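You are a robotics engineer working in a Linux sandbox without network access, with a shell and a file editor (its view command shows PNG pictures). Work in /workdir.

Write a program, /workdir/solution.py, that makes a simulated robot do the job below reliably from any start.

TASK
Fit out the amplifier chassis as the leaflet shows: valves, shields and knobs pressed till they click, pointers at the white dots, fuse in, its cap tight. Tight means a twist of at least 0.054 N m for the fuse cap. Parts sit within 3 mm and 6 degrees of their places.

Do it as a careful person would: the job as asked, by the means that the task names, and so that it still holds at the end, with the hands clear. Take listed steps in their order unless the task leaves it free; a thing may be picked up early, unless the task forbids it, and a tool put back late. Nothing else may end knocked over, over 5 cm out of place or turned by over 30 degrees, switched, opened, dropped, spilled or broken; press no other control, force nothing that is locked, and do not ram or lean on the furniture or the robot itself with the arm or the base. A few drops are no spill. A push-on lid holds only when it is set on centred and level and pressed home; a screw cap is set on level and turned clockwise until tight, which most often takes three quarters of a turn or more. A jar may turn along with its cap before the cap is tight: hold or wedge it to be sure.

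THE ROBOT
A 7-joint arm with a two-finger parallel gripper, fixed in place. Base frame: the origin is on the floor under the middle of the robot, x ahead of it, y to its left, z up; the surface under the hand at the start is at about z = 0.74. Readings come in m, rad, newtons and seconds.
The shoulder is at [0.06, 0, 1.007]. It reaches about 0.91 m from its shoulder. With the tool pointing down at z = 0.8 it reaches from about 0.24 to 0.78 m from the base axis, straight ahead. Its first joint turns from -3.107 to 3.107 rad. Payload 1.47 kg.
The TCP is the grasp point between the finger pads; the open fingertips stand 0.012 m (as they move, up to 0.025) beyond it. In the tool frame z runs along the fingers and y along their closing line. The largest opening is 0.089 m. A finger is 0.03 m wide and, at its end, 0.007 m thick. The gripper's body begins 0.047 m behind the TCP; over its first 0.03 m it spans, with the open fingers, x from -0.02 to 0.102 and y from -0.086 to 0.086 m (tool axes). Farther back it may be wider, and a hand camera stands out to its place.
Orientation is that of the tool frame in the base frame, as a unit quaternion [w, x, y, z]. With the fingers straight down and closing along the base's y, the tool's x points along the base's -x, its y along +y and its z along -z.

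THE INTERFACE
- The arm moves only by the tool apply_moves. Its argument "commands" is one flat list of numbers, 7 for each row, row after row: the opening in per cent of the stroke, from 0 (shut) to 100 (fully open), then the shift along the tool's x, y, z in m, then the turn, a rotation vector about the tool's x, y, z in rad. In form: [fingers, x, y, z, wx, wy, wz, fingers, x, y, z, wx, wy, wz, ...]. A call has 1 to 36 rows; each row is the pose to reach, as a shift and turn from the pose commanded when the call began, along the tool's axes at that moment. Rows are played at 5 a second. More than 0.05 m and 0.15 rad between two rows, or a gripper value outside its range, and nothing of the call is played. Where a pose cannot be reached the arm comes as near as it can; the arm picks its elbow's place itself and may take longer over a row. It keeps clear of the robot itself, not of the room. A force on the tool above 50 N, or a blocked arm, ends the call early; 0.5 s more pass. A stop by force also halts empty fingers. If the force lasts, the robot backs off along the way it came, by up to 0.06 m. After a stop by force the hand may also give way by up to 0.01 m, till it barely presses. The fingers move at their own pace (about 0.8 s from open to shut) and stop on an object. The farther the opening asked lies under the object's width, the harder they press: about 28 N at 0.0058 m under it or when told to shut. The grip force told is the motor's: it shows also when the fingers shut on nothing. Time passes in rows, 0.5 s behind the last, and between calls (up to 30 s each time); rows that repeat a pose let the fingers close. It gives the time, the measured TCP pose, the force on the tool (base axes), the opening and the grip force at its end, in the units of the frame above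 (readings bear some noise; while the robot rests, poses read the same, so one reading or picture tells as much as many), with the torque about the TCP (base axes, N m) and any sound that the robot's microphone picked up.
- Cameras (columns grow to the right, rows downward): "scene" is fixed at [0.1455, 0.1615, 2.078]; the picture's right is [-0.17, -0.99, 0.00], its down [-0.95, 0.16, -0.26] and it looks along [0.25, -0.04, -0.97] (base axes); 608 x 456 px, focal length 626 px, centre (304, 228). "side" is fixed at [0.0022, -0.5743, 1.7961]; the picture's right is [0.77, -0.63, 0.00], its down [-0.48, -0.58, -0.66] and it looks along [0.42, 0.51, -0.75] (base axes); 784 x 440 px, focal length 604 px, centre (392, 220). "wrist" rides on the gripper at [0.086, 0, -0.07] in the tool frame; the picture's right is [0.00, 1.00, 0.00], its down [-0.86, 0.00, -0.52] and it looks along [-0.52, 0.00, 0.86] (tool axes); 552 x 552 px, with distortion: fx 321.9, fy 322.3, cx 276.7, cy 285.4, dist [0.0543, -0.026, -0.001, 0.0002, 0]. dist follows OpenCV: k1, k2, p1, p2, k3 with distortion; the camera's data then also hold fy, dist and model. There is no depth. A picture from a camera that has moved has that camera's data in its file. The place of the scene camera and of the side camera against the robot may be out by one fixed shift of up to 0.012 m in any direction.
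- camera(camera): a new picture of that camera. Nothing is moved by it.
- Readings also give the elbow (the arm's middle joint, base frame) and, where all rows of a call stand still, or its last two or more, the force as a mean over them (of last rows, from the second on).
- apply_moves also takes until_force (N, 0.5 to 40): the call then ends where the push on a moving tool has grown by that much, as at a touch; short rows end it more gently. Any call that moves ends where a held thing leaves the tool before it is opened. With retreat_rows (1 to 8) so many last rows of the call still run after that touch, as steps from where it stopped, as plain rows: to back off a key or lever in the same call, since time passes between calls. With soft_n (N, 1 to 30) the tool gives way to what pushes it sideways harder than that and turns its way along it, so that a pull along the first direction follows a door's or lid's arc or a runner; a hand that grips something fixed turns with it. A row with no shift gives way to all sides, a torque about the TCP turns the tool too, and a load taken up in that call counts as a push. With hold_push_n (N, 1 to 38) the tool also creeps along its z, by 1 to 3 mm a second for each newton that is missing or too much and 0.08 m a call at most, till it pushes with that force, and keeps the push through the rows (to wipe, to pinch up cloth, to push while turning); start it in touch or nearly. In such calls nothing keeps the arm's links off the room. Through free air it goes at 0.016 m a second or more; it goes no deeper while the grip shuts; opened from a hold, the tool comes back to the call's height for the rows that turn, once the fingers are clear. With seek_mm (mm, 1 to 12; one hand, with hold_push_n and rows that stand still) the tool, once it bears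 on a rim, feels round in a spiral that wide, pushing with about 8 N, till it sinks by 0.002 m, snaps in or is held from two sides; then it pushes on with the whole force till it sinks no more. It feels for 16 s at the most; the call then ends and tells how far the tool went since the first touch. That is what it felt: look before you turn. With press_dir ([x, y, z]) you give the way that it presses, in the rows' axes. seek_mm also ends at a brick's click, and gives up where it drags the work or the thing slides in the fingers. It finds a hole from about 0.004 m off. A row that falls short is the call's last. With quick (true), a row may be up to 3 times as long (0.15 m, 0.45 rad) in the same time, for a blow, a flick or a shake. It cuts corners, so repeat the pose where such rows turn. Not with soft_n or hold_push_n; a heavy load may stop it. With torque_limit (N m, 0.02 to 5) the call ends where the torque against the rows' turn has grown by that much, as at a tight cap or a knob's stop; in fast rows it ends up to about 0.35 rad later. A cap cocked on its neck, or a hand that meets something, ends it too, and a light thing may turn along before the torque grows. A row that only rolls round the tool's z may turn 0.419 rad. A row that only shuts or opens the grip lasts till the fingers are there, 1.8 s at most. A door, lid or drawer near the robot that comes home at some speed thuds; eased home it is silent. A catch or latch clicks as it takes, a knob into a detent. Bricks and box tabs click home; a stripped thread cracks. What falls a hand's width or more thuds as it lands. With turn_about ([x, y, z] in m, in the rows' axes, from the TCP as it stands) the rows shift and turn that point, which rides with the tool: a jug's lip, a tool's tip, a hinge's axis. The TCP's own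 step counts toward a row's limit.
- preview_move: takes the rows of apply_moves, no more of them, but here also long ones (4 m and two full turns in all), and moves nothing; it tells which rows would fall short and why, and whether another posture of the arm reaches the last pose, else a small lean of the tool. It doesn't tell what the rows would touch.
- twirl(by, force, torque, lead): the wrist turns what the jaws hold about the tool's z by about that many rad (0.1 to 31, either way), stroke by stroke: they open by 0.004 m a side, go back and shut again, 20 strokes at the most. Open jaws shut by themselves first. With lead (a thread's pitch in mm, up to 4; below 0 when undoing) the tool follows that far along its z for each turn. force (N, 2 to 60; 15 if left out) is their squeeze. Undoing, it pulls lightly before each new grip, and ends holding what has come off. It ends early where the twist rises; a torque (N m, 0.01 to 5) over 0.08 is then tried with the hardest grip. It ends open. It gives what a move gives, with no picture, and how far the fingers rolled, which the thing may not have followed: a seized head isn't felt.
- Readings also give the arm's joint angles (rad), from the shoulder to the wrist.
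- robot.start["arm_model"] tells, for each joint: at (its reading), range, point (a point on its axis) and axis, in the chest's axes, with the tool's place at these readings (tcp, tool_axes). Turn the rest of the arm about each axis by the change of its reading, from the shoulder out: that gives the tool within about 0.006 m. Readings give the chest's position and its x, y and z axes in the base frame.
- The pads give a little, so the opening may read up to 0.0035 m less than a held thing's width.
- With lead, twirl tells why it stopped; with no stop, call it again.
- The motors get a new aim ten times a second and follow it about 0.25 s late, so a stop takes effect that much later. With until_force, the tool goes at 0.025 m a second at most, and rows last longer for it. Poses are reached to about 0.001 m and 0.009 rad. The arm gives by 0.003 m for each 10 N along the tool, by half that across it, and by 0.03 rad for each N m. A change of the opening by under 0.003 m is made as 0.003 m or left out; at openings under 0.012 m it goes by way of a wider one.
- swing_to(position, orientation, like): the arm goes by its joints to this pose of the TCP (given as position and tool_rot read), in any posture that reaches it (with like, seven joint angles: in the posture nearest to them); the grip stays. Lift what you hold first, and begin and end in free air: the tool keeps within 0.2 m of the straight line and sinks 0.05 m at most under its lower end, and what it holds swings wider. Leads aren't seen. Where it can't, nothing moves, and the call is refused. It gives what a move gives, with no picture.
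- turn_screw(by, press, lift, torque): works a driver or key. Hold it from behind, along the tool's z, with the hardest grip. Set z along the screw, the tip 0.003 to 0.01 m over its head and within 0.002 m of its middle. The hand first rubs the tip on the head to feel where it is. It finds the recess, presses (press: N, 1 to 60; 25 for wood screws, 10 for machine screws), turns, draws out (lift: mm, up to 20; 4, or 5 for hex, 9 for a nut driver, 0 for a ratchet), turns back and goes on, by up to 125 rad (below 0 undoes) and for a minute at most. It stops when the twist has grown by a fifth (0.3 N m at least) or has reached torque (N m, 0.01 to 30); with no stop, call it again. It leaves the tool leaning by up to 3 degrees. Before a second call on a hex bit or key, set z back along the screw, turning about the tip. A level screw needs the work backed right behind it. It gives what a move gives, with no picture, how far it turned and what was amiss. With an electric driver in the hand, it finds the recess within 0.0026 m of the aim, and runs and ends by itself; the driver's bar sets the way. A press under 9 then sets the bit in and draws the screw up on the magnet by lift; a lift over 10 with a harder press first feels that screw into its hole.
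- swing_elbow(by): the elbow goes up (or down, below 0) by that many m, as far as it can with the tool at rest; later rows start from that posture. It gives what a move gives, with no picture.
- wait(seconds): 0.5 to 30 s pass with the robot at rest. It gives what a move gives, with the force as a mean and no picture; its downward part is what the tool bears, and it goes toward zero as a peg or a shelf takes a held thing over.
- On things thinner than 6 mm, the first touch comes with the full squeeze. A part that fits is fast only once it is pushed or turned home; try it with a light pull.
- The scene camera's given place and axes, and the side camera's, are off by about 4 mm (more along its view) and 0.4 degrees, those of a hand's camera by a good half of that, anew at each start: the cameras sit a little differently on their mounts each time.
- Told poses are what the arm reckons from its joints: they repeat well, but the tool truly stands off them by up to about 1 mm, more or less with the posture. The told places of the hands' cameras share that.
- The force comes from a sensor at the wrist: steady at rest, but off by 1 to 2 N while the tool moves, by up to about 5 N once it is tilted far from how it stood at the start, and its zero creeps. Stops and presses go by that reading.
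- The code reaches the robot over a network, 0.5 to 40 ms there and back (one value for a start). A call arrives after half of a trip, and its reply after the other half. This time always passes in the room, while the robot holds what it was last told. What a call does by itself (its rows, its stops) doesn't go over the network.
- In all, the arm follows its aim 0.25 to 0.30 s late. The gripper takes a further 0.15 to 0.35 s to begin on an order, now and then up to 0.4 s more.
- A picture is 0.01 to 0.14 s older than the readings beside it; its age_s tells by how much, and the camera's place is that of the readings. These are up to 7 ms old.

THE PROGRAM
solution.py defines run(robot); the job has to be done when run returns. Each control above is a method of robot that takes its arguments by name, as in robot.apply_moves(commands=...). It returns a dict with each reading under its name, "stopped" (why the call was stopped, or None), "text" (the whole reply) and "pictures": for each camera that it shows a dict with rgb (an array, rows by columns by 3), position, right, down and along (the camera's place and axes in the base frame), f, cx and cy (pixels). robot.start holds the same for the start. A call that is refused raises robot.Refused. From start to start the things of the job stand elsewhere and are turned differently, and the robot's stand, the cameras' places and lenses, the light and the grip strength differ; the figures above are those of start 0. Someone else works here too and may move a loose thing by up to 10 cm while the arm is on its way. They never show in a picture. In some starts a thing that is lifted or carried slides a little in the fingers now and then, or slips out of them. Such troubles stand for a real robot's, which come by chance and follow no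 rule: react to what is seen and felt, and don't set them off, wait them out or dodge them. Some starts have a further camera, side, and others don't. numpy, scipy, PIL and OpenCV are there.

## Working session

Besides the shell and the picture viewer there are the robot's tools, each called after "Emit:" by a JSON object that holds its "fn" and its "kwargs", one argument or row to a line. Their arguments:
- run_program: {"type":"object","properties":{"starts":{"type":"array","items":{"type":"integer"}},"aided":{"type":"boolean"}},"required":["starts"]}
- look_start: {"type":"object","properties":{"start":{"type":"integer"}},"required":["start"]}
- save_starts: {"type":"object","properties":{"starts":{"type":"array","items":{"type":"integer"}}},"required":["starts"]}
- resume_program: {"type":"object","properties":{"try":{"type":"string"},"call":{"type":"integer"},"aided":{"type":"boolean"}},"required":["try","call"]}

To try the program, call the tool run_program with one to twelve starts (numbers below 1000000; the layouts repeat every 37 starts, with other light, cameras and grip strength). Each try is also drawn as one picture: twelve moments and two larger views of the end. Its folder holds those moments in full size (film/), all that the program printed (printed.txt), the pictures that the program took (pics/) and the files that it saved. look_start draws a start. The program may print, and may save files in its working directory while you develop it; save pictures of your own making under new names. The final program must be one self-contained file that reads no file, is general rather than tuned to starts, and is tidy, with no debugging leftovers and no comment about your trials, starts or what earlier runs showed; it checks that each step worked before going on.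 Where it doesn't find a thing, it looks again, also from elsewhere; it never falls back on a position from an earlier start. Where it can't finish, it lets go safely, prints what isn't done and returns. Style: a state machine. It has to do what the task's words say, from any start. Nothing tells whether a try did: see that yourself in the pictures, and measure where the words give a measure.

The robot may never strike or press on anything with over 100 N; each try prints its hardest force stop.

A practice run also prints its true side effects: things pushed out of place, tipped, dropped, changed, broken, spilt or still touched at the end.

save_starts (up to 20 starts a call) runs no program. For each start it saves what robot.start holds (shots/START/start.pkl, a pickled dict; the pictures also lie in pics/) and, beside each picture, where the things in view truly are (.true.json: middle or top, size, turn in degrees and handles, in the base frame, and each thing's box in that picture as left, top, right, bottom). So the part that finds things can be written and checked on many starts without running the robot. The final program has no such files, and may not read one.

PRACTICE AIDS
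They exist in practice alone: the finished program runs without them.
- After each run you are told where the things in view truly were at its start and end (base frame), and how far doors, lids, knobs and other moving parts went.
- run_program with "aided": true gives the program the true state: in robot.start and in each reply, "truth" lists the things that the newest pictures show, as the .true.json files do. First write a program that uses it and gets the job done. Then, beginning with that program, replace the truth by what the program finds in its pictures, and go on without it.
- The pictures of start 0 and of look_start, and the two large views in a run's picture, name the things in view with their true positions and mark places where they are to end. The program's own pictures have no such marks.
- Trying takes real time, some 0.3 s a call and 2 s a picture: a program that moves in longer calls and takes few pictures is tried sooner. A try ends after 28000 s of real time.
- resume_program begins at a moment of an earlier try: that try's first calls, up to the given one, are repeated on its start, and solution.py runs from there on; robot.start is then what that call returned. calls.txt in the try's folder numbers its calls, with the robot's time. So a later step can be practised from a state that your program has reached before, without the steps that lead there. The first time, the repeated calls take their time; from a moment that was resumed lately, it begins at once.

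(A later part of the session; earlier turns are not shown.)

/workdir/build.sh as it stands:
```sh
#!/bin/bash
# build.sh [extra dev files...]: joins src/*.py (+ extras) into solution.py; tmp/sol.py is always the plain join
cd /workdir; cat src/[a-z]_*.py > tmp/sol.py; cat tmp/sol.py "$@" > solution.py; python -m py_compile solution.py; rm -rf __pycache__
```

```bash
cd /workdir && cat src/h_eyes.py src/i_job.py; cat dev/hook.py dev/q2.py
```

```text
# ------------------------------------------------------------------------------------- looking

GUARD = 5.0


class Observer:
    """Takes the hand camera about and keeps the world up to date with what it sees."""

    def __init__(self, robot):
        self.robot, self.arm, self.world = robot, Arm(robot), World()
        self.planner = GripPlanner(self.arm.kinematics, self.world)
        self.mount, self.grey = np.eye(4), None

    def travel(self, goal, load=np.zeros((0, 3), np.float32)):
        """Goes straight up, then across to the pose above the goal."""
        points = np.concatenate([hand_points(self.arm.width), hand_points(self.arm.opening), load])
        raised = self.planner.above(self.arm.aim, points)
        if raised[2, 3] > self.arm.aim[2, 3] + 0.005:
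            self.arm.line(raised, 0.03)
        self.raise_elbow(points)
        self.arm.play(self.planner.route(raised, self.arm.joints[6], self.planner.above(goal, points), points))
        self.arm.trim()
        self.raise_elbow(points)

    def approach(self, goal, **options):
        self.travel(goal, **options)
        if self.arm.feel(goal, GUARD, 0.02):
            raise Trouble('the hand met something on its way down')
        self.arm.trim()

    def raise_elbow(self, points):
        """The elbow wanders as the tool moves; this brings it back to where the planner has it."""
        arm = self.arm
        joints, ease = (column[0] for column in arm.kinematics.solve(arm.tool[None]))
        if ease > 0 and abs(joints - arm.joints).max() > 0.4:
            swept = arm.kinematics.chain(np.linspace(arm.joints, joints, 5))[2]
            if clearance(swept, points, self.world.solids()).min() > 0.012:
                arm.perform('swing_to', position=arm.reply['position'], orientation=arm.reply['tool_rot'],
                            like=joints.tolist())

    def picture(self, camera='wrist'):
        picture = self.robot.camera(camera=camera)['pictures'][camera]
        return dict(picture, tool=self.arm.tool, width=self.arm.width)

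    def view(self, picture):
        hand = [solid.at(picture['tool']) for solid in hand_solids(picture['width'])]
        return View(picture, self.grey, self.mount, hand)

    def glance(self, without=None):
        return self.view(self.picture()).shade(self.world.solids(without))

    def look_at(self, target, direction, without=None, remove=0.2):
        """A list with one view of the target from about that direction, or none if it cannot be had."""
        goal = self.planner.viewpoint(target, direction, self.arm.aim, self.arm.joints[6], without, remove)
        if goal is None:
            return []
        self.arm.opening = OPEN
        self.travel(goal)
        return [self.glance(without)]

    def bearing_of_work(self):
        """The direction in which the cameras see most of the chassis's blue."""
        kinematics = self.arm.kinematics
        places = grid_around(vec(*kinematics.shoulder[:2], TABLE + 0.05), 0.8, 0.01)
        blue = np.zeros(len(places))
        for picture in (self.picture('scene'), self.picture()):
            blue += View(picture, table_colour([picture])).shade([]).tone_match(places, BLUE)[0] > 0.8
        bearings, present = kinematics.bearing(places), kinematics.bearing(place_of(self.arm.tool))
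        return present + np.median(wrap(bearings[blue > 0] - present)) if blue.any() else present

    def sweep(self, middle, span):
        """Pictures from high above the leaflet, along an arc over the table."""
        kinematics, pictures = self.arm.kinematics, []
        bearings = middle + np.linspace(-span, span, int(2 * span / 0.3) + 1)
        side = 1.0 if self.arm.joints[6] > 0 else -1.0
        for bearing in bearings[::1 if kinematics.bearing(place_of(self.arm.tool)) < middle else -1]:
            self.travel(kinematics.from_polar([bearing + 0.05 * side, 0.55, TABLE + 0.325, -0.3 * side, 0, 1.57 * side]))
            pictures.append(self.picture())
        return pictures

    def find_furniture(self, span):
        pictures = self.sweep(self.bearing_of_work(), span)
        self.grey = table_colour(pictures)
        views, world = [self.view(picture) for picture in pictures], World()
        scene = self.picture('scene')
        scene = View(scene, table_colour([scene]))
        centre = vec(*views[len(views) // 2].eye[:2], TABLE)
        for fixture in (CHASSIS, FITTINGS_BLOCK, VALVE_BLOCK, LEAFLET):
            sources = [view.shade(world.furniture()) for view in views + [scene] * (fixture is LEAFLET)]
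            frame, merit = world.find_fixture(fixture, sources, centre, 0.5)
            if merit < 0.45:
                raise Trouble(f'the {fixture.name} was not found')
            world.fixtures[fixture], centre = frame, place_of(world.fixtures.get(CHASSIS, frame))
        world.tell_blocks_apart(views)
        self.world.move_chassis(world.fixtures[CHASSIS])
        self.world.fixtures = world.fixtures
        return views

    def views_of_chassis(self):
        frame = self.world.fixtures[CHASSIS]
        return [view for x, lean in ((-0.06, (-0.6, -0.3)), (0, (0, -0.8)), (0.06, (0.6, -0.3)), (0, (0, 0.5)), (0, (0, 0)))
                for view in self.look_at(transform(frame, vec(x, -0.02, 0.06)), rotate(frame, vec(*lean, 1)))]

    def views_of_block(self, block):
        frame = self.world.fixtures[block]
        offsets = rotate(frame, vec((85, 90, 85, -85, -90, -85), (-115, 0, 115, 115, 0, -115)) * MM)
        return self.views_around(place_of(frame), offsets)

    def views_around(self, centre, offsets):
        return [view for offset in offsets for view in
                self.look_at(self.world.ground(centre + offset) + Z * 0.012, Z + 0.3 * unit(offset), remove=0.23)]

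    def survey(self, span):
        """Finds the furniture and all loose parts anew; the first time, it also calibrates the hand camera."""
        world, first = self.world, not len(self.world.bare)
        views = self.find_furniture(span)
        world.parts = [part for part in world.parts if part.stage >= Stage.SET_IN]
        close = {VALVE_BLOCK: self.views_of_block(VALVE_BLOCK), CHASSIS: self.views_of_chassis(),
                 FITTINGS_BLOCK: self.views_of_block(FITTINGS_BLOCK)}
        views = [view.shade(world.solids()) for view in sum(close.values(), views)]
        world.move_chassis(fit(CHASSIS, world.fixtures[CHASSIS], views, freedoms(0.01, 0.001, 0, 0.1),
                               (8, 6, 4, 3, 2, 1.2, 1, 1), self.mount if first else None)[0])
        world.table = world.fixtures[CHASSIS][2, 3]
        for fixture in (VALVE_BLOCK, FITTINGS_BLOCK, LEAFLET):
            frame = shift(z=world.table - TABLE) @ world.fixtures[fixture]
            world.fixtures[fixture] = fit(fixture, frame, views, freedoms(0.005, spin=0.03), (6, 4, 2, 1))[0]
        world.map_table([view.shade(world.solids()) for view in views])
        for block, kinds in ((VALVE_BLOCK, VALVES), (FITTINGS_BLOCK, set(DESCENTS) - set(VALVES))):
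            places = world.ground(grid_around(place_of(world.fixtures[block]), 0.25, 0.004))
            world.take_in(kinds, places[(world.gap(block, places) < 0.12) & (world.gap(CHASSIS, places) > 0)], close[block])

    def search(self, centre):
        """Looks for the missing parts around a place."""
        around = round_about(4) + self.arm.kinematics.bearing(centre) + np.pi / 4
        views = self.views_around(centre, 0.06 * vec(np.cos(around), np.sin(around)))
        self.world.take_in(DESCENTS, self.world.ground(grid_around(centre, 0.15, 0.004)), views)

    def comb(self, start):
        """Searches all the table within reach, from the start outward, till no part is missing."""
        places = np.concatenate([self.world.bare, place_of(np.array(list(self.world.fixtures.values())))])
        places = places[norm((places - self.arm.kinematics.shoulder)[:, :2]) < 0.75]
        while len(places) and self.world.missing():
            centre = places[norm(places - start).argmin()]
            places = places[norm(places - centre) > 0.2]
            self.search(centre)

    def inspect(self, part):
        """Looks closely at a part and corrects its pose. Returns the views, or none if it is not there."""
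        kind, way = part.kind, axis_of(part.frame) * (1, 1, 0)
        if norm(way) < 0.5:
            way = 0.3 * np.cross(Z, unit(part.middle * (1, 1, 0)))
        way = way * (1.0 if kind.mouth else 0.5) * np.sign(way @ (place_of(self.arm.tool) - part.middle))
        views = [view for side in (way, -way) for view in self.look_at(part.middle, Z + side, part, 0.17)]
        seen = settle(kind, part.frame, views)
        if kind.mouth:
            seen.frame = max(seen.frame, end_for_end(kind, seen.frame), key=lambda f: mouth_contrast(kind, f, views))
        if seen.merit < CONVINCING:
            return []
        part.frame = pointing(kind, seen.frame, views) if kind in KNOBS and seen.upright else seen.frame
        return views


# ------------------------------------------------------------------------------------- the job

ATTEMPTS = 8
HOPS = np.concatenate([[np.zeros(3)]] + [radius * MM * vec(np.cos(round_about(count)), np.sin(round_about(count)))
                                         for radius, count in ((1.1, 6), (2.2, 10))])


class State(Enum):
    SURVEY = auto()
    CHOOSE = auto()
    INSPECT = auto()
    SEARCH = auto()
    SHOVE = auto()
    PICK = auto()
    SET_DOWN = auto()
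    INSERT = auto()
    ALIGN = auto()
    PRESS = auto()
    SCREW = auto()
    RECOVER = auto()
    WITHDRAW = auto()
    DONE = auto()


def backed_off(tool, height):
    """The tool pose raised by that much, in the plane of its pads."""
    closing = axis_of(tool, 1)
    up = Z - closing * closing[2]
    return pose(up * height / up[2]) @ tool


class Job:
    """The state machine. Each state is the method of its name, which returns the next state."""

    def __init__(self, robot):
        self.robot, self.eyes = robot, Observer(robot)
        self.arm, self.world, self.planner = self.eyes.arm, self.eyes.world, self.eyes.planner
        self.steps, self.troubles = list(LEAFLET_STEPS), 0
        self.part = self.plan = self.grip = None
        self.views = []

    @property
    def kind(self):
        return self.steps[0][0]

    @property
    def seat(self):
        return self.steps[0][1]

    def run(self):
        state = State.SURVEY
        while state is not State.DONE:
            try:
                state = getattr(self, state.name.lower())()
            except (Trouble, self.robot.Refused) as trouble:
                print(f'{state.name.lower()}: {trouble}')
                self.troubles += 1
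                state = State.RECOVER if self.troubles < ATTEMPTS + 4 else State.DONE
        for kind, seat in self.steps:
            print(f'Not done: the {kind.name} at {seat}.')

    def survey(self):
        self.eyes.survey(span=0.8 + 0.3 * (self.troubles % 3))
        self.eyes.comb(place_of(self.world.fixtures[CHASSIS]))
        return State.CHOOSE

    def choose(self):
        """Takes up the leaflet's next step, with the part for it that is farthest on."""
        if not self.steps:
            return State.WITHDRAW
        parts = [part for part in self.world.parts if part.kind is self.kind and part.stage < Stage.HOME]
        if not parts:
            self.part = None
            raise Trouble(f'no {self.kind.name} was found')
        self.part = max(parts, key=lambda part: (part.stage, part.upright, -norm(part.middle)))
        return State.INSPECT

    def inspect(self):
        """Makes sure of the part's pose and plans its next move."""
        self.views = self.eyes.inspect(self.part)
        if not self.views:
            return State.SEARCH
        self.plan = self.planner.transfer(self.part, self.seat)
        return State.PICK if self.plan else State.SHOVE

    def search(self):
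        print(f'The {self.kind.name} is not where it was; looking for it.')
        self.troubles += 1
        self.world.parts.remove(self.part)
        self.eyes.search(self.part.middle)
        if self.troubles >= ATTEMPTS:
            return State.WITHDRAW
        return State.SURVEY if self.kind in self.world.missing() else State.CHOOSE

    def shove(self):
        """Drags a part that is too closely hemmed in to be gripped out into the open."""
        arm, (start, end) = self.arm, self.planner.shove(self.part)
        arm.opening = 0
        self.eyes.approach(shift(z=0.01) @ start)
        if not arm.feel(shift(z=-0.006) @ start, 2.5, 0.002):
            raise Trouble(f'the fingers did not meet the {self.kind.name}')
        arm.line(end @ inverse(start) @ arm.aim, 0.003, hold_push_n=3)
        arm.aim = arm.tool
        arm.rise(0.008, 0.002)
        return State.SEARCH

    def pick(self):
        arm, part, grip = self.arm, self.part, self.plan.grip
        arm.opening = self.planner.widest(self.plan.pick, grip, part)
        height = self.way_out(self.plan.pick) + 0.012
        self.eyes.approach(backed_off(self.plan.pick, height))
        tool = self.last_look() @ self.plan.pick
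        for goal, stride in ((backed_off(tool, height - 0.016), 0.02), (tool, 0.004)):
            if arm.feel(goal, 4, stride):
                if arm.tool[2, 3] > tool[2, 3] + 2.5 * MM:
                    raise Trouble(f'the fingers met something on their way to the {self.kind.name}')
                arm.rise(MM)
        arm.jaws(grip.width - 0.007)
        off = step_between(grip.frame, inverse(arm.tool) @ tool @ grip.frame)
        self.grip = replace(grip, frame=nudge(grip.frame, off * (1, 0, 1, 0, 1, 0)))
        self.check_width()
        arm.line(backed_off(arm.aim, 0.03), 0.006)
        self.check_hold(self.eyes.glance(part))
        return State.INSERT if self.plan.goal.stage is Stage.SET_IN else State.SET_DOWN

    def last_look(self):
        """Checks from just above that the part is still there, and returns the last correction to its pose."""
        part, view = self.part, self.eyes.glance(self.part)
        if view.find(self.kind.shape.marks(part.frame[None], view.eye, 48)[0])[2].mean() < 0.6:
            return np.eye(4)
        seen = settle(self.kind, part.frame, [view])
        if seen.merit < 0.6 * CONVINCING or norm(seen.middle - part.middle) > 4 * MM:
            raise Trouble(f'the {self.kind.name} is not where it was seen')
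        before = part.frame
        part.frame = fit(self.kind.shape, before, self.views + [view], leeway(self.kind, before) / 2, (2, 1.2, 1))[0]
        return part.frame @ inverse(before)

    def way_out(self, tool):
        """How far the tool must rise from this pose for the fingertips to be clear of the part."""
        top = -lowest(DOWN @ self.part.frame, part_points(self.kind))
        return top + 0.01 - lowest(tool, hand_points(0.02)[hand_points(0.02)[:, 2] > 0])

    def check_width(self):
        if abs(self.arm.width - self.grip.width + MM) > 3.5 * MM:
            raise Trouble(f'the {self.kind.name} is not held as it should be')

    def check_hold(self, view):
        self.check_width()

    def carry(self, tool):
        self.eyes.approach(tool, load=transform(self.grip.frame, part_points(self.kind)))

    def let_go(self, stage):
        arm, part = self.arm, self.part
        part.frame, part.stage = arm.tool @ self.grip.frame, stage
        arm.jaws(self.planner.widest(arm.tool, self.grip, part))
        self.grip = None
        arm.line(backed_off(arm.aim, self.way_out(arm.aim) + 0.012), 0.008)

    def set_down(self):
        """Stands or lays the part on the free spot, to take it again in a better way."""
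        arm, part = self.arm, self.part
        tool = self.plan.put @ self.plan.grip.frame @ inverse(self.grip.frame)
        self.carry(shift(z=0.012) @ tool)
        self.check_width()
        if not arm.feel(shift(z=-0.01) @ tool, 2.5, 0.0015):
            raise Trouble('the table was not met')
        self.let_go(self.plan.goal.stage)
        heading = np.arctan2(part.frame[1, 2], part.frame[0, 2])
        ground = self.world.ground(part.middle)
        part.frame = pose(ground) if part.upright else lying(self.kind, ground[None], heading)[0]
        return State.INSPECT

    def insert(self):
        """Lowers the part into its seat, hopping about a little if it meets the rim."""
        arm, world, descent = self.arm, self.world, DESCENTS[self.kind]
        spin = inverse(self.plan.goal.frames[0]) @ self.plan.put @ self.plan.grip.frame

        def tool_at(height):
            return world.seat(self.seat, height) @ spin @ inverse(self.grip.frame)

        self.carry(tool_at(descent.clear + 20))
        view = self.eyes.glance(self.part)
        self.check_hold(view)
        self.check_chassis(view.shade(world.solids(self.part) + Part(self.kind, arm.tool @ self.grip.frame).solids))
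        arm.sounds, height = '', descent.clear
        for hop in HOPS:
            arm.feel(pose(hop) @ tool_at(height + 4), GUARD)
            arm.feel(pose(hop) @ tool_at(descent.lowest), 5 if self.kind is CAP else 3, 0.003)
            height = self.height_of(arm.tool @ self.grip.frame)
            if height < descent.entered:
                self.let_go(Stage.SET_IN)
                return State.SCREW if self.kind is CAP else State.ALIGN if self.kind in KNOBS else State.PRESS
        raise Trouble(f'the {self.kind.name} would not go in at {self.seat}')

    def height_of(self, frame):
        return (frame[2, 3] - self.world.seat(self.seat)[2, 3]) / MM

    def check_chassis(self, view):
        """Corrects the chassis's pose by a close view of it."""
        before = self.world.fixtures[CHASSIS]
        frame = fit(CHASSIS, before, [view], freedoms(0.001, 0.0003, 0, 0.005), (4, 2, 1.2, 1))[0]
        if match(CHASSIS, frame[None], [view])[0][0] < 0.05:
            raise Trouble('the chassis is not where it was')
        self.world.move_chassis(frame)

    def align(self):
        """Turns a knob that sits loose on its shaft till it points at its white dot."""
        arm, part = self.arm, self.part
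        width = self.plan.grip.width
        for _ in range(5):
            view, seat = self.eyes.glance(part), self.world.seat(self.seat, DESCENTS[self.kind].home + 1)
            part.frame = pointing(self.kind, settle(self.kind, seat, [view]).frame, [view])
            error = turn_between(part.frame, seat)[2]
            if abs(error) < np.radians(2):
                return State.PRESS
            above = arm.aim
            arm.feel(pose(place_of(seat) + Z * ((self.kind.hold + 2) * MM + fingertip(width)), above[:3, :3]))
            gape = arm.opening
            arm.jaws(width - 0.004)
            arm.line(arm.aim @ turn(Z, -error))
            arm.jaws(gape)
            arm.line(above @ turn(Z, -error), 0.008)
        raise Trouble(f'the {self.kind.name} would not point at its dot')

    def touch_top(self):
        """Sets the shut fingertips on the part in its seat, and tells how many millimetres it is from home."""
        arm, home = self.arm, DESCENTS[self.kind].home + self.kind.length / MM
        tools, costs = self.planner.upright_hand(self.world.seat(self.seat, home), 0, self.part)
        tool = tools[np.argmin(costs + 0.3 * norm(turn_between(arm.aim, tools)))]
        if norm(turn_between(arm.aim, tool)) > 0.1:
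            self.eyes.approach(shift(z=0.025) @ tool)
        arm.jaws(0)
        if arm.feel(shift(z=0.018) @ tool, GUARD) or not arm.feel(shift(z=-0.006) @ tool, 2.5, 0.002):
            raise Trouble(f'the {self.kind.name} does not sit in its seat')
        return tool

    def press(self):
        """Presses straight down on the part, harder and harder, till it clicks. The fuse only has to be right down."""
        arm, home = self.arm, self.touch_top()
        give = arm.kinematics.give(arm.joints) @ -Z

        def is_home():
            return arm.tool[2, 3] < home[2, 3] + 2.5 * MM and ('snap' in arm.sounds or self.kind is FUSE)

        for force in (6, 9) if self.kind is FUSE else (6, 9, 12, 16, 20, 25, 30, 35, 40, 45, 49, 52):
            if not is_home():
                arm.line(pose(give * force + Z * (arm.tool[2, 3] - home[2, 3])) @ home, 0.003)
        done = is_home()
        arm.line(shift(z=arm.tool[2, 3] - home[2, 3]) @ home, 0.005)
        arm.rise(0.012)
        if not done:
            raise Trouble(f'the {self.kind.name} did not go home')
        return self.next_step()

    def screw(self):
        """Screws the cap down in strokes short enough for the hand to keep clear of the valves."""
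        arm, width = self.arm, self.plan.grip.width
        tools, costs = self.planner.upright_hand(self.world.seat(self.seat, DESCENTS[CAP].home + 13), width, self.part)
        free = np.tile(costs < costs.min() + 1.5, 2)[::-1]
        runs = [np.argmin(np.append(free[k:k + 13], False)) for k in range(len(tools))]
        start, stroke = tools[::-1][np.argmax(runs)], max(max(runs) - 1, 2) * 2 * np.pi / len(tools)
        arm.opening = width + 0.008
        self.eyes.approach(start)
        for _ in range(int(22 / stroke)):
            stopped = arm.perform('twirl', by=stroke, force=20, torque=0.1, lead=1.5)
            arm.opening = arm.width
            if stopped:
                break
            arm.line(start)
        arm.rise(0.035, 0.008)
        if not stopped or 'torque asked' not in stopped:
            raise Trouble('the fuse cap did not get tight')
        home = self.touch_top()
        proud = arm.tool[2, 3] - home[2, 3]
        arm.rise(0.012)
        if proud > 2 * MM:
            raise Trouble('the fuse cap jammed before it was down')
        return self.next_step()

    def next_step(self):
        self.part.frame, self.part.stage = self.world.seat(self.seat, DESCENTS[self.kind].home), Stage.HOME
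        print(f'Done: the {self.kind.name} at {self.seat}.')
        self.steps, self.part, self.troubles = self.steps[1:], None, 0
        return State.CHOOSE

    def recover(self):
        """Frees the hand safely, and looks again: at the part first, at everything if troubles go on."""
        arm = self.arm
        if self.grip and arm.width > 0.004:
            self.plan = self.planner.way_to_let_go(self.part, self.grip) or replace(self.plan, put=self.plan.pick)
            self.set_down()
        self.grip = None
        if self.troubles >= ATTEMPTS:
            return State.WITHDRAW
        return State.INSPECT if self.part and self.troubles % 3 else State.SURVEY

    def withdraw(self):
        kinematics = self.arm.kinematics
        self.eyes.travel(kinematics.from_polar([kinematics.bearing(place_of(self.arm.tool)), 0.4, TABLE + 0.3, 0, 0, 0]))
        return State.DONE


def run(robot):
    Job(robot).run()
# ---- dev hook
import pickle as _pk, time as _t, traceback as _tb
np.set_printoptions(precision=2,suppress=True,linewidth=200)
_LOG=open('log.txt','w');_N={'pic':0,'call':0,'clock':0}
def log(*a): _LOG.write('[%d c%d p%d] '%(_N['clock'],_N['call'],_N['pic'])+' '.join(map(str,a))+'\n'); _LOG.flush()
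TRUTH=[]
_pic=Observer.picture
def _picture(self,camera='wrist'):
    o=self.robot.camera(camera=camera);_N['call']+=1
    d=dict(o['pictures'][camera],tool=self.arm.tool,width=self.arm.width)
    TRUTH[:]=o.get('truth') or []
    e=dict(d,truth=o.get('truth'),cam=camera,q=self.arm.joints);e['rgb']=cv2.imencode('.jpg',d['rgb'][...,::-1],[cv2.IMWRITE_JPEG_QUALITY,98,cv2.IMWRITE_JPEG_SAMPLING_FACTOR,cv2.IMWRITE_JPEG_SAMPLING_FACTOR_444])[1]
    _N['pic']+=1;_pk.dump(e,open('v%03d.pkl'%_N['pic'],'wb'));return d
Observer.picture=_picture
_read=Arm.read
_MV=open('moves.txt','w')
def _rd(self,reply):
    r=_read(self,reply);_N['clock']=reply['clock'];_N['call']+=hasattr(self,'aim')
    ex=[l for l in reply['text'].split('\n') if l.split(':')[0] not in('clock','position','tool_rot','wrist_force','torque','gripper_width','grip_force','joint angles','elbow','chest position','chest axes','mean force',"joints allow a turn about the tool's z of")]
    _MV.write(f"c{_N['call']} t{reply['clock']:.1f} p{place_of(self.tool)*1000} f{self.force} tq{reply['torque']} w{self.width*1000:.1f} g{self.squeeze} q{self.joints} {[e[:160] if 'as was asked' not in e else 'touch' for e in ex]}\n");_MV.flush()
    return r
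Arm.read=_rd

# ---- dev: job logging
_KN={SMALL_VALVE:'small valve',BLACK_VALVE:'black output valve',BROWN_VALVE:'brown rectifier valve',SHIELD:'valve shield',RED_KNOB:'red knob',CREAM_KNOB:'cream knob',FUSE:'amplifier fuse',CAP:'fuse cap'}
def _vs(kind,frame):
    T=[t for t in TRUTH if t['name']==_KN[kind]];m=Part(kind,frame).middle
    if not T: return 'at %s t%.0f'%(m*1000,np.degrees(tilt_of(frame)))
    t=min(T,key=lambda t:norm(m-t['centre']));return 'true-est %s tilt %s/%.0f yaw %s/%.1f'%((t['centre']-m)*1000,t['tilt'],np.degrees(tilt_of(frame)),t['yaw'],np.degrees(np.arctan2(frame[1,0],frame[0,0])))
_print=print
def print(*a):
    log('PRINT',*a)
    if not str(a[0]).startswith('Done'): _print(*[str(x)[:110] for x in a])
def _snap(j,name):
    w=j.world
    _pk.dump(dict(fix={f.name:x for f,x in w.fixtures.items()},table=w.table,bare=w.bare,parts=[(p.kind.name,p.frame,int(p.stage),p is j.part) for p in w.parts],mount=j.eyes.mount,grey=j.eyes.grey,grip=j.grip and (j.grip.frame,j.grip.width),step=12-len(j.steps)),open('w%03d_%s.pkl'%(_N['pic'],name),'wb'))
def _wrap(name):
    f=getattr(Job,name)
    def g(self,*a):
        t=_t.process_time()
        try: r=f(self,*a)
        finally: _snap(self,name)
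        s=''
        if name in('inspect','last_look','align','set_down') and self.part: s=_vs(self.part.kind,self.part.frame)
        if name=='inspect' and r is State.PICK: p=self.plan;s+=' -> %s lean %.0f slant %.0f w %.0f cost %.1f'%(p.goal.stage.name,np.degrees(np.pi-tilt_of(p.pick)),np.degrees(p.grip.slant),p.grip.width*1000,p.cost)
        if name=='check_hold': s='w %.1f '%(self.arm.width*1000)+_vs(self.kind,self.arm.tool@self.grip.frame)
        if name=='check_chassis':
            F=self.world.fixtures[CHASSIS];s='%s %.2f m%.2f'%(place_of(F)*1000,np.degrees(np.arctan2(F[1,0],F[0,0])),match(CHASSIS,F[None],list(a))[0][0])
        if name=='survey': s='table %.1f '%(self.world.table*1000)+' '.join('%s%.0f'%(p.kind.name[:3],p.merit*100) for p in self.world.parts)
        if name=='choose' and self.steps: s='======== %s %s'%(self.kind.name,self.seat)
        log(name,s,'(%.0fs)'%(_t.process_time()-t));return r
    setattr(Job,name,g)
for _n in [s.name.lower() for s in State if s is not State.DONE]+['last_look','check_hold','check_chassis']: _wrap(_n)
_mc=mouth_contrast
def mouth_contrast(*a):
    r=_mc(*a);log('  mouth %.2f'%r);return r
_se=settle
def settle(kind,frame,views):
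    r=_se(kind,frame,views)
    if _tb.extract_stack(limit=2)[0].name!='candidates': log('  settle n%d %.2f moved %s'%(len(views),r.merit,(r.middle-Part(kind,frame).middle)*1000))
    return r
def run(robot):
    j=Job(robot)
    try:
        j.run()
        j.eyes.look_at(transform(j.world.fixtures[CHASSIS],vec(0,-.02,.13)),rotate(j.world.fixtures[CHASSIS],vec(0,-.4,1)))
    except Exception: log(_tb.format_exc());_print('CRASH')
    log('END steps left',len(j.steps));_print('steps left',len(j.steps),'t',_N['clock'])
```

```bash
cd /workdir && cut -c1-150 runs/012_start2/log.txt | grep -v "^\[[0-9]* c[0-9]* p[0-9]*\] \(pick\|insert\|press\) " | sed -n 1,75p; cat tmp/jr.py; cat tmp/h2.py
```

```text
[81 c56 p26] survey table 739.6 bla108 bro93 sma97 sma94 sma87 bla87 cre106 red103 shi88 fus99 shi85 fus77 (50s)
[81 c56 p26] choose ======== small valve V1 (0s)
[117 c61 p28]   settle n2 1.38 moved [-0.14  0.2   0.  ]
[117 c61 p28] inspect true-est [0.53 0.02 0.89] tilt 0/0 yaw -93.0/-93.3 -> SET_IN lean 0 slant 0 w 21 cost 0.2 (3s)
[124 c64 p29]   settle n1 1.06 moved [0.33 0.02 0.  ]
[124 c64 p29] last_look true-est [0.47 0.09 0.89] tilt 0/0 yaw -93.0/-93.3 (0s)
[131 c69 p30] check_hold w 21.6 true-est [ 0.73 -0.63  0.6 ] tilt 0/0 yaw -93.0/-62.9 (0s)
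[140 c73 p31] check_hold w 21.6 true-est [ 0.45 -0.36  1.19] tilt 0/0 yaw 139.0/169.8 (0s)
[140 c73 p31] check_chassis [430.4  112.91 739.63] 169.34 m0.36 (0s)
[158 c87 p31] PRINT Done: the small valve at V1.
[158 c87 p31] choose ======== small valve V2 (0s)
[169 c93 p33]   settle n2 1.37 moved [-0.41  0.2   0.  ]
[169 c93 p33] inspect true-est [ 0.7  -0.48  0.89] tilt 0/0 yaw -93.0/-93.3 -> SET_IN lean 0 slant 0 w 21 cost 0.2 (1s)
[174 c96 p34]   settle n1 0.89 moved [ 0.25 -0.24  0.  ]
[174 c96 p34] last_look true-est [ 0.69 -0.32  0.89] tilt 0/0 yaw -93.0/-93.3 (0s)
[182 c101 p35] check_hold w 21.1 true-est [ 0.54 -0.1   0.79] tilt 0/0 yaw -94.0/-53.0 (0s)
[191 c105 p36] check_hold w 21.1 true-est [ 0.24 -0.91  0.89] tilt 0/0 yaw 129.0/169.6 (0s)
[191 c105 p36] check_chassis [430.42 112.7  739.67] 169.33 m0.56 (0s)
[208 c119 p36] PRINT Done: the small valve at V2.
[208 c119 p36] choose ======== small valve V3 (0s)
[220 c126 p38]   settle n2 1.31 moved [-0.24  0.12  0.  ]
[220 c126 p38] inspect true-est [ 0.71 -0.7   0.89] tilt 0/0 yaw -93.0/-93.3 -> SET_IN lean 0 slant 0 w 21 cost 0.2 (1s)
[226 c129 p39]   settle n1 0.93 moved [0.26 0.01 0.  ]
[226 c129 p39] last_look true-est [ 0.62 -0.72  0.89] tilt 0/0 yaw -93.0/-93.3 (0s)
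[233 c134 p40] check_hold w 21.6 true-est [-0.06 -0.36  1.19] tilt 1/0 yaw -93.0/-63.2 (0s)
[242 c138 p41] check_hold w 21.1 true-est [ 0.55 -0.32  2.19] tilt 0/0 yaw 151.0/169.4 (0s)
[242 c138 p41] check_chassis [430.5  112.86 739.4 ] 169.35 m0.38 (0s)
[260 c152 p41] PRINT Done: the small valve at V3.
[260 c152 p41] choose ======== shield V1 (0s)
[271 c159 p43]   settle n2 0.85 moved [-0.04 -0.2   0.  ]
[271 c159 p43]   mouth 0.01
[271 c159 p43]   mouth -0.24
[271 c159 p43] inspect true-est [0.87 0.81 0.39] tilt 90/90 yaw -38.0/52.4 -> STOOD_UP lean 30 slant 60 w 28 cost 9.4 (4s)
[283 c163 p44]   settle n1 1.21 moved [-0.19  0.06  0.  ]
[283 c163 p44] last_look true-est [0.99 0.79 0.39] tilt 90/90 yaw -38.0/52.6 (0s)
[291 c168 p45] check_hold w 28.4 true-est [0.46 0.97 0.89] tilt 90/90 yaw -38.0/142.7 (0s)
[311 c175 p45] set_down true-est [180.43 216.69  -7.61] tilt 73/0 yaw 0.0/0.0 (0s)
[321 c181 p47]   settle n2 0.82 moved [ 0.23 -1.44  0.  ]
[321 c181 p47]   mouth 1.30
[321 c181 p47]   mouth 0.00
[321 c181 p47] inspect true-est [0.2  1.13 0.39] tilt 0/0 yaw 127.0/0.0 -> SET_IN lean 0 slant 0 w 28 cost 1.1 (4s)
[331 c184 p48]   settle n1 0.98 moved [-0.96  0.66  0.  ]
[331 c184 p48] last_look true-est [0.6  0.95 0.39] tilt 0/0 yaw 127.0/0.0 (0s)
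[338 c189 p49] check_hold w 27.6 true-est [ 0.65 -0.09  1.1 ] tilt 0/0 yaw 127.0/10.0 (0s)
[350 c195 p50] check_hold w 27.6 true-est [-0.94 -1.97  4.69] tilt 0/0 yaw 8.0/-110.8 (0s)
[350 c195 p50] check_chassis [430.61 113.04 739.64] 169.37 m0.54 (0s)
[378 c217 p50] PRINT Done: the shield at V1.
[378 c217 p50] choose ======== shield V2 (0s)
[390 c224 p52]   settle n2 1.01 moved [ 0.08  0.02 -0.07]
[390 c224 p52]   mouth 0.61
[390 c224 p52]   mouth 0.00
[390 c224 p52] inspect true-est [-0.61 -0.52  1.12] tilt 73/73 yaw 0.0/-167.4 -> STOOD_UP lean 36 slant 38 w 28 cost 5.1 (2s)
[401 c228 p53]   settle n1 0.93 moved [-0.03 -0.56  1.39]
[401 c228 p53] last_look true-est [-0.59 -0.31  1.16] tilt 73/73 yaw 0.0/-167.4 (0s)
[409 c233 p54] check_hold w 28.0 true-est [-0.45 -1.    0.62] tilt 73/73 yaw -2.0/161.5 (0s)
[429 c240 p54] set_down true-est [180.77 212.26  21.39] tilt 73/0 yaw -2.0/0.0 (0s)
[439 c246 p56]   settle n2 0.80 moved [-1.35 -1.29  0.  ]
[439 c246 p56]   mouth 1.34
[439 c246 p56]   mouth 0.00
[439 c246 p56] inspect true-est [0.12 0.55 0.39] tilt 0/0 yaw -133.0/0.0 -> SET_IN lean 0 slant 0 w 28 cost 1.1 (4s)
[454 c250 p57]   settle n1 0.99 moved [-0.75  0.86  0.  ]
[454 c250 p57] last_look true-est [0.52 0.43 0.39] tilt 0/0 yaw -133.0/0.0 (0s)
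[461 c255 p58] check_hold w 28.0 true-est [0.21 0.31 0.69] tilt 0/0 yaw -133.0/10.0 (0s)
[475 c261 p59] check_hold w 28.0 true-est [ 0.35 -0.87  0.19] tilt 0/0 yaw 166.0/-50.6 (0s)
[475 c261 p59] check_chassis [430.41 113.   739.28] 169.37 m0.51 (0s)
[497 c277 p59] PRINT Done: the shield at V2.
[497 c277 p59] choose ======== brown valve V6 (0s)
[502 c282 p61]   settle n2 1.04 moved [0.27 0.46 0.  ]
[502 c282 p61] inspect true-est [ 0.32 -0.74 -0.11] tilt 0/0 yaw -93.0/-93.3 -> SET_IN lean 0 slant 0 w 36 cost 0.2 (2s)
[509 c286 p62]   settle n1 1.12 moved [-0.17 -0.55  0.  ]
[509 c286 p62] last_look true-est [ 0.5  -0.46 -0.11] tilt 0/0 yaw -93.0/-93.3 (0s)
[518 c291 p63] check_hold w 36.8 true-est [-0.13 -0.24  0.5 ] tilt 0/0 yaw -93.0/-93.2 (0s)
[526 c295 p64] check_hold w 36.4 true-est [ 0.34 -1.05  1.49] tilt 2/0 yaw 173.0/169.2 (0s)
[526 c295 p64] check_chassis [430.42 112.87 739.57] 169.42 m0.25 (0s)
[545 c310 p64] PRINT Done: the brown valve at V6.
# helpers for job runs
from d2 import *
KIND={k.name:k for k in KN}
def rd(n,i): return f'/workdir/runs/{n:03d}_start{i}'
def snap(r,k,name):
    s=load(f'{r}/w{k:03d}_{name}.pkl');w=World();w.fixtures={FX[n]:f for n,f in s['fix'].items()};w.table=s['table'];w.bare=s['bare']
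    w.parts=[Part(KIND[n],f,0,Stage(st)) for n,f,st,_ in s['parts']];s['part']=next((p for p,q in zip(w.parts,s['parts']) if q[3]),None);s['w']=w;return s
def snaps(r,name): return [int(f.split('/w')[-1][:3]) for f in sorted(glob.glob(f'{r}/w???_{name}.pkl'))]
def vw(r,k,s):
    d=pic(r,k);v=mk(d,s['grey'],s['mount']).shade(s['w'].solids(s['part']));v.truth=d['truth'];v.width=d['width'];return v
from jr import *
def inhand(kind,f,v):
    y=axis_of(v.tool,1);m=Part(kind,f).middle;los=unit(m-v.eye);t=np.cross(y,los);o=0*y
    fr=about_middle(kind,f,np.array([[*t*.003,*o],[*los*.0007,*o],[*o,*y*.03]]).T)
    S=np.arange(-10,10.1,.25);F=pose(t*S[:,None]*MM)@f
    g=F[np.argmax(match(kind.shape,F,[v],.0003)[0]-.004*abs(S))]
    g=fit(kind.shape,g,[v],fr,(2,1.2,1))[0]
    E=vec(z=np.array([.15,.5,.85])*kind.length);a,b=transform(f,E),transform(g,E)
    return g,dot(b-a,np.cross(y,unit(a-v.eye)))*1000
for r in sys.argv[1:]:
    r='/workdir/runs/'+r
    for k in snaps(r,'check_hold'):
        s=snap(r,k,'check_hold');v=vw(r,k,s);kind=s['part'].kind;G=s['grip'][0];f=v.tool@G
        g,d=inhand(kind,f,v)
        print(k,kind.name[:2]+kind.name[-1],'%.0f'%np.degrees(angle_between(G[:3,2],-Z)),d.round(1),end='; ')
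```

```bash
cd /workdir && cat tmp/c6.py tmp/d2.py tmp/c8.py tmp/c9.py; python tmp/truth.py | head -45 | cut -c1-220
```

```text
from c3 import *
for i in map(int,sys.argv[1:]):
    T=truth2(i);w,V=world(i);t0=time.time()
    for fx,kinds in ((VALVE_BLOCK,list(KN)[:3]),(FITTINGS_BLOCK,list(KN)[3:])):
      c=place_of(w.fixtures[fx]);U=min((V[6:12],V[18:24]),key=lambda U:norm(U[0].eye-c))
      P=w.busy_places(w.ground(grid_around(c,.25,.004)),U);P=P[(w.gap(fx,P)<.12)&(w.gap(CHASSIS,P)>0)]
      w.take_in(kinds,P,U)
    s=''
    for p in w.parts:
        t=min(T,key=lambda t:norm(p.middle-t['centre']));d=norm(p.middle-t['centre'])*1000;ok=t['name']==KN[p.kind] and d<6
        s+=f" {p.kind.name[:2]}{p.kind.name[-1]}{p.merit*100:.0f}"+('' if ok else '!!')+(f"(t{np.degrees(tilt_of(p.frame)):.0f}/{t['tilt']})" if ok and abs(np.degrees(tilt_of(p.frame))-t['tilt'])>6 else '')
        if p.kind.mouth: s+="<%.2f %.2f>"%tuple(mouth_contrast(p.kind,f,U) for f in (p.frame,end_for_end(p.kind,p.frame)))
    print(i,s,[k.name for k in w.missing()],'%.0fs'%(time.time()-t0));pickle.dump([(KN[p.kind],p.frame) for p in w.parts],open(f'det{i}.pkl','wb'))
from sol import *
import time,sys,pickle,glob
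from mont import mont
np.set_printoptions(precision=2,suppress=True,linewidth=220)
S2=[1,2,4,13,14,17,20,21,22,24,25,31,33]
KN={SMALL_VALVE:'small valve',BLACK_VALVE:'black output valve',BROWN_VALVE:'brown rectifier valve',SHIELD:'valve shield',RED_KNOB:'red knob',CREAM_KNOB:'cream knob',FUSE:'amplifier fuse',CAP:'fuse cap'}
FX={'chassis':CHASSIS,'valve block':VALVE_BLOCK,'fittings block':FITTINGS_BLOCK,'leaflet':LEAFLET}
def load(f): return pickle.load(open(f,'rb'))
def run_dir(i): return i if isinstance(i,str) else f'/workdir/runs/{"010" if i==4 else "011"}_start{i}'
def pic(i,k):
    d=load(f'{run_dir(i)}/v{k:03d}.pkl');d['rgb']=cv2.imdecode(d['rgb'],1)[...,::-1];return d
def truth2(i):
    T=[]
    for f in sorted(glob.glob(run_dir(i)+'/v0*.pkl'))[:27]:
        for t in load(f)['truth']:
            if not any(u['name']==t['name'] and np.linalg.norm(np.array(u['centre'])-t['centre'])<.012 for u in T): T.append(t)
    return T
def mk(d,grey,mount=np.eye(4)):
    tool=d['tool'] if 'tool' in d else pose(d['p'],d['R'])
    v=View(d,grey,mount,[s.at(tool) for s in hand_solids(d.get('width',d.get('w')))]);v.rgb=d['rgb'];v.tool=tool;return v
def err(f,t): return np.r_[(place_of(f)[:2]-t['centre'][:2])*1000,place_of(f)[2]*1000-740,np.degrees(wrap(np.arctan2(f[1,0],f[0,0])-np.radians(t['yaw'])))]
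def crop(v,c,r,n=240,things=(),count=96):
    uv=v.project(np.array(c,float))[0];h=r*v.focal[0]/dot(c-v.eye,axis_of(v.camera));sc=n/(2*h)
    im=cv2.warpAffine(np.ascontiguousarray(v.rgb[...,::-1]),np.array([[sc,0,n/2-sc*uv[0]],[0,sc,n/2-sc*uv[1]]]),(n,n),flags=cv2.INTER_CUBIC)
    for shape,frame in things:
        p=shape.marks(frame[None],v.eye,count)[0][0];px,_,ok=v.find(p)
        for a,o in zip((px-uv)*sc+n/2,ok):
            if abs(a).max()<3000: cv2.circle(im,tuple(np.int32(np.round(a))),1,(0,255,0) if o else (0,0,255),-1)
    return im
# builds light worlds for planner tests
from c3 import *
out={}
for i in S2:
    w,V=world(i);w.map_table(V)
    out[i]=({f.name:x for f,x in w.fixtures.items()},w.bare,load(f'det{i}.pkl'))
    im=np.zeros((300,300,3),np.uint8);px=lambda p:np.int32((p[...,:2]+[.4,.9])*166)
    q=px(w.bare);q=q[(q>=0).all(1)&(q<300).all(1)];im[q[:,0],q[:,1]]=120
    for s in w.furniture(): cv2.polylines(im,[cv2.convexHull(px(s.corners())[:,::-1].copy())],True,(0,255,0))
    pl=GripPlanner(Kinematics(load(f'../shots/{i}/start.pkl')),w);w.parts=[Part([k for k in KN if KN[k]==n][0],f) for n,f in out[i][2]]
    t=time.time();sp=pl.free_spot();print(i,place_of(sp),time.time()-t);cv2.circle(im,tuple(px(place_of(sp))[::-1].tolist()),4,(0,0,255),-1);cv2.circle(im,tuple(px(pl.kinematics.shoulder)[::-1].tolist()),4,(255,0,0),-1)
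    globals().setdefault('ims',[]).append(im)
pickle.dump(out,open('worlds.pkl','wb'));mont(ims,5,'a.png',S2)
from d2 import *
W=load('worlds.pkl')
for i in map(int,sys.argv[1:]):
    F,bare,D=W[i];w=World();w.fixtures={FX[n]:f for n,f in F.items()};w.bare=bare
    w.parts=[Part([k for k in KN if KN[k]==n][0],f) for n,f in D]
    pl=GripPlanner(Kinematics(load(f'../shots/{i}/start.pkl')),w);s=f'\n{i}:';t0=time.time()
    for kind,seat in LEAFLET_STEPS:
        p=min((p for p in w.parts if p.kind is kind and not p.seat),key=lambda p:p.upright);f0=p.frame
        for f in [f0]+[end_for_end(kind,f0)]*(kind is CAP or (kind is SHIELD and not p.upright)):
            p.frame=f;r=''
            for n in range(4):
                try: t=pl.transfer(p,pl.goals(p,seat))
                except Trouble as e: r+=' NONE';break
                p.frame=t.put@t.grip.frame
                r+=f" {'seat' if t.final else 'stand' if p.upright else 'lie'}{'E' if t.grip.width==kind.length else ''}({np.degrees(np.pi-tilt_of(t.pick)):.0f},{np.degrees(t.grip.slant):.0f},c{t.cost:.1f})"
                if t.final: break
                p.frame[2,3]+=w.table-p.frame[2,3] if p.upright else w.table+kind.rest[1]*MM-p.middle[2]
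            if n or 'NONE' in r or t.cost>2.5: s+=f" | {kind.name[:5]}{kind.name[-1]} t{np.degrees(tilt_of(f)):.0f}"+r
        p.frame=w.seat(seat,DESCENTS[kind].home);p.seat=seat
    print(s,'%.0fs'%(time.time()-t0),end='',flush=True)
0 15  cream(t0,d49,r0.46)
1 15  cream(t101,d25,r0.51) cap(t0,d175,r0.45) small(t90,d32,r0.54) small(t90,d29,r0.63)
2 15  black(t92,d267,r0.58) cap(t89,d188,r0.27) shield(t73,d131,r0.55) shield(t90,d75,r0.54)
3 14  cap(t0,d173,r0.54) shield(t90,d45,r0.60)
4 14  black(t92,d214,r0.55) shield(t90,d25,r0.64)
5 14  black(t92,d207,r0.52) cap(t0,d153,r0.41) shield(t90,d127,r0.55) shield(t90,d276,r0.64)
6 14  black(t92,d173,r0.60) cream(t0,d96,r0.60) cap(t0,d288,r0.54)
7 14  black(t92,d267,r0.48) cap(t88,d148,r0.46) small(t90,d109,r0.55)
8 14  black(t92,d164,r0.58) small(t90,d82,r0.74) shield(t90,d61,r0.64)
9 14  black(t92,d298,r0.59) cap(t180,d204,r0.53) shield(t90,d35,r0.67)
10 14  cap(t0,d92,r0.50) small(t90,d44,r0.56)
11 14  small(t90,d34,r0.55) shield(t90,d55,r0.51)
12 14  black(t92,d198,r0.48) small(t90,d107,r0.49) small(t90,d244,r0.66) shield(t90,d173,r0.69)
13 14  black(t92,d256,r0.59) cream(t100,d82,r0.47) small(t90,d101,r0.51) small(t90,d71,r0.69)
14 14  cap(t180,d319,r0.58) small(t90,d78,r0.59) small(t90,d70,r0.72) shield(t90,d34,r0.76)
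15 14  small(t90,d77,r0.69)
16 13  black(t92,d241,r0.66) cap(t0,d149,r0.51) small(t90,d45,r0.60) small(t90,d50,r0.73) shield(t90,d162,r0.73)
17 14  black(t92,d140,r0.65) cap(t0,d186,r0.47) small(t90,d42,r0.39) small(t90,d57,r0.57) shield(t111,d42,r0.51)
18 14  black(t92,d293,r0.61) cream(t101,d90,r0.53) small(t90,d77,r0.64) shield(t90,d127,r0.67)
19 14  black(t92,d240,r0.45) cap(t180,d83,r0.38) small(t90,d113,r0.49) small(t90,d90,r0.60) shield(t90,d176,r0.72)
20 14  black(t92,d252,r0.57) small(t90,d90,r0.72) shield(t111,d230,r0.69)
21 13  cream(t180,d30,r0.56) cap(t0,d277,r0.50) small(t90,d87,r0.58) shield(t90,d76,r0.62)
22 14  black(t92,d298,r0.66) cap(t0,d166,r0.51) small(t90,d119,r0.56) shield(t90,d21,r0.67)
23 14  black(t92,d174,r0.55) shield(t90,d44,r0.59)
24 13  black(t92,d142,r0.48) cap(t0,d200,r0.48) small(t90,d16,r0.45) small(t90,d47,r0.64) shield(t90,d18,r0.54)
25 13  black(t92,d187,r0.57) cream(t101,d13,r0.49) cap(t88,d203,r0.34) small(t90,d76,r0.53)
26 14  cream(t0,d31,r0.55) cap(t180,d236,r0.51) small(t90,d47,r0.59) small(t90,d28,r0.66)
27 14  black(t92,d221,r0.66) cream(t100,d139,r0.55) small(t90,d108,r0.76)
28 15  cap(t180,d226,r0.45) small(t90,d47,r0.56) small(t90,d85,r0.74)
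29 15  small(t90,d83,r0.55) small(t90,d134,r0.73) shield(t90,d162,r0.57)
30 14  black(t92,d99,r0.53) cream(t0,d141,r0.53) small(t90,d88,r0.76) shield(t90,d64,r0.65)
31 14  small(t90,d42,r0.58) small(t90,d28,r0.66) shield(t90,d17,r0.51) shield(t90,d169,r0.63)
32 13  black(t92,d164,r0.38) cap(t89,d157,r0.45)
33 14  black(t92,d191,r0.59) cap(t180,d268,r0.39) shield(t73,d113,r0.54)
34 14  cream(t0,d82,r0.51) cap(t0,d173,r0.40) shield(t90,d27,r0.59)
35 13  cream(t101,d133,r0.65) small(t90,d107,r0.79)
36 14  cap(t0,d238,r0.62) small(t90,d145,r0.73) shield(t90,d26,r0.64)
{'brown rectifier valve', 'fittings block', 'black output valve', 'fuse cap', 'red knob', 'valve shield', 'amplifier leaflet', 'cream knob', 'amplifier chassis', 'amplifier fuse', 'valve block', 'small valve'}
{'name', 'foot_top_z', 'size', 'yaw', 'centre', 'box', 'tilt'}
```

```bash
cd /workdir && ./build.sh dev/hook.py dev/q2.py && grep -n "shield V1" -A22 runs/012_start0/log.txt | cut -c1-140; cat tmp/c3.py | head -20; cat tmp/mont.py
```

```text
38:[262 c154 p41] choose ======== shield V1 (0s)
39-[272 c160 p43]   settle n2 0.52 moved [-0.62 -0.99  0.  ]
40-[272 c160 p43]   mouth 1.11
41-[272 c160 p43]   mouth 0.00
42-[272 c160 p43] inspect true-est [ 0.41 -0.99  0.  ] tilt 0/0 yaw -86.0/0.0 (1s)
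43-[272 c160 p43] PRINT The shield is not where it was; looking for it.
44-[293 c169 p47] search  (3s)
45:[293 c169 p47] choose ======== shield V1 (0s)
46-[303 c174 p49]   settle n2 0.55 moved [0.15 0.06 0.  ]
47-[303 c174 p49]   mouth 1.12
48-[303 c174 p49]   mouth 0.00
49-[303 c174 p49] inspect true-est [ 0.65 -0.8   0.  ] tilt 0/0 yaw -86.0/0.0 (1s)
50-[303 c174 p49] PRINT The shield is not where it was; looking for it.
51-[321 c183 p53] search  (3s)
52:[321 c183 p53] choose ======== shield V1 (0s)
53-[331 c188 p55]   settle n2 0.52 moved [ 0.19 -0.28  0.  ]
54-[331 c188 p55]   mouth 1.13
55-[331 c188 p55]   mouth 0.00
56-[331 c188 p55] inspect true-est [ 0.91 -0.79  0.  ] tilt 0/0 yaw -86.0/0.0 (1s)
57-[331 c188 p55] PRINT The shield is not where it was; looking for it.
58-[348 c197 p59] search  (2s)
59:[348 c197 p59] choose ======== shield V1 (0s)
60-[358 c202 p61]   settle n2 0.54 moved [-0.08 -0.12  0.  ]
61-[358 c202 p61]   mouth 1.11
62-[358 c202 p61]   mouth 0.00
63-[358 c202 p61] inspect true-est [ 0.75 -0.33  0.  ] tilt 0/0 yaw -86.0/0.0 (1s)
64-[358 c202 p61] PRINT The shield is not where it was; looking for it.
65-[376 c212 p65] search  (3s)
66:[376 c212 p65] choose ======== shield V1 (0s)
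67-[387 c217 p67]   settle n2 0.53 moved [ 0.14 -0.41  0.  ]
68-[387 c217 p67]   mouth 1.09
69-[387 c217 p67]   mouth 0.00
70-[387 c217 p67] inspect true-est [ 0.73 -0.44  0.  ] tilt 0/0 yaw -86.0/0.0 (1s)
71-[387 c217 p67] PRINT The shield is not where it was; looking for it.
72-[404 c226 p71] search  (3s)
73:[404 c226 p71] choose ======== shield V1 (0s)
74-[414 c231 p73]   settle n2 0.50 moved [ 0.5  -0.57  0.  ]
75-[414 c231 p73]   mouth 1.05
76-[414 c231 p73]   mouth 0.00
77-[414 c231 p73] inspect true-est [ 0.77 -0.54  0.  ] tilt 0/0 yaw -86.0/0.0 (1s)
78-[414 c231 p73] PRINT The shield is not where it was; looking for it.
79-[432 c240 p77] search  (3s)
80:[432 c240 p77] choose ======== shield V1 (0s)
81-[442 c245 p79]   settle n2 0.53 moved [0.23 0.14 0.  ]
82-[442 c245 p79]   mouth 1.12
83-[442 c245 p79]   mouth 0.00
84-[442 c245 p79] inspect true-est [ 0.77 -0.52  0.  ] tilt 0/0 yaw -86.0/0.0 (1s)
85-[442 c245 p79] PRINT The shield is not where it was; looking for it.
86-[460 c255 p83] search  (3s)
87:[460 c255 p83] choose ======== shield V1 (0s)
88-[471 c260 p85]   settle n2 0.56 moved [ 0.06 -0.06  0.  ]
89-[471 c260 p85]   mouth 1.12
90-[471 c260 p85]   mouth 0.00
91-[471 c260 p85] inspect true-est [ 0.73 -0.92  0.  ] tilt 0/0 yaw -86.0/0.0 (1s)
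92-[471 c260 p85] PRINT The shield is not where it was; looking for it.
93-[488 c269 p89] search  (3s)
94-[491 c270 p89] withdraw  (0s)
95-[491 c270 p89] PRINT Not done: the shield at V1.
96-[491 c270 p89] PRINT Not done: the shield at V2.
97-[491 c270 p89] PRINT Not done: the brown valve at V6.
98-[491 c270 p89] PRINT Not done: the black valve at V4.
99-[491 c270 p89] PRINT Not done: the black valve at V5.
100-[491 c270 p89] PRINT Not done: the red knob at VOLUME.
101-[491 c270 p89] PRINT Not done: the cream knob at TONE.
102-[491 c270 p89] PRINT Not done: the fuse at FUSE.
103-[491 c270 p89] PRINT Not done: the fuse cap at FUSE.
104-[496 c272 p90] END steps left 9
from d2 import *
FIX=load('fix2.pkl')
def world(i):
    grey,mount,F=FIX[i];w=World();w.fixtures={FX[n]:f.copy() for n,f in F.items()}
    for f in w.fixtures.values(): f[2,3]=w.table
    V=[mk(pic(i,k),grey,mount).shade(w.furniture()) for k in range(3,28) if k!=9]
    for fx in (VALVE_BLOCK,FITTINGS_BLOCK,LEAFLET): w.fixtures[fx]=fit(fx,w.fixtures[fx],V,freedoms(.005,spin=.03),(6,4,2,1))[0]
    for v in V: v.shade(w.furniture())
    return w,V
if __name__=='__main__':
  for i in map(int,sys.argv[1:]):
    T=truth2(i);w,V=world(i);out=[];t0=time.time();print(i)
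    for fx,kinds in ((VALVE_BLOCK,list(KN)[:3]),(FITTINGS_BLOCK,list(KN)[3:])):
      c=place_of(w.fixtures[fx]);U=min((V[6:12],V[18:24]),key=lambda U:norm(U[0].eye-c))
      P=w.busy_places(U,c,.25);P=P[(w.gap(fx,P)<.12)&(w.gap(CHASSIS,P)>0)]
      for kind in kinds:
        n=KN[kind];C=sorted(w.candidates(kind,P,U,10),key=lambda p:-p.merit);s='';keep=[]
        for p in C:
            if any(p.overlaps(q) for q in keep): continue
            keep.append(p)
import cv2,numpy as np,sys
def mont(ims,cols,out,labels=None,scale=1):
    h=max(i.shape[0] for i in ims);w=max(i.shape[1] for i in ims)
    rows=(len(ims)+cols-1)//cols
    M=np.zeros((rows*h,cols*w,3),np.uint8)
    for k,i in enumerate(ims):
        i=i.copy()
        if i.ndim==2: i=cv2.cvtColor(i,cv2.COLOR_GRAY2BGR)
        if labels: cv2.putText(i,str(labels[k]),(3,14),0,0.45,(0,255,255),1)
        M[k//cols*h:k//cols*h+i.shape[0],k%cols*w:k%cols*w+i.shape[1]]=i
    if scale!=1: M=cv2.resize(M,None,fx=scale,fy=scale,interpolation=cv2.INTER_AREA if scale<1 else cv2.INTER_CUBIC)
    cv2.imwrite(out,M)
```

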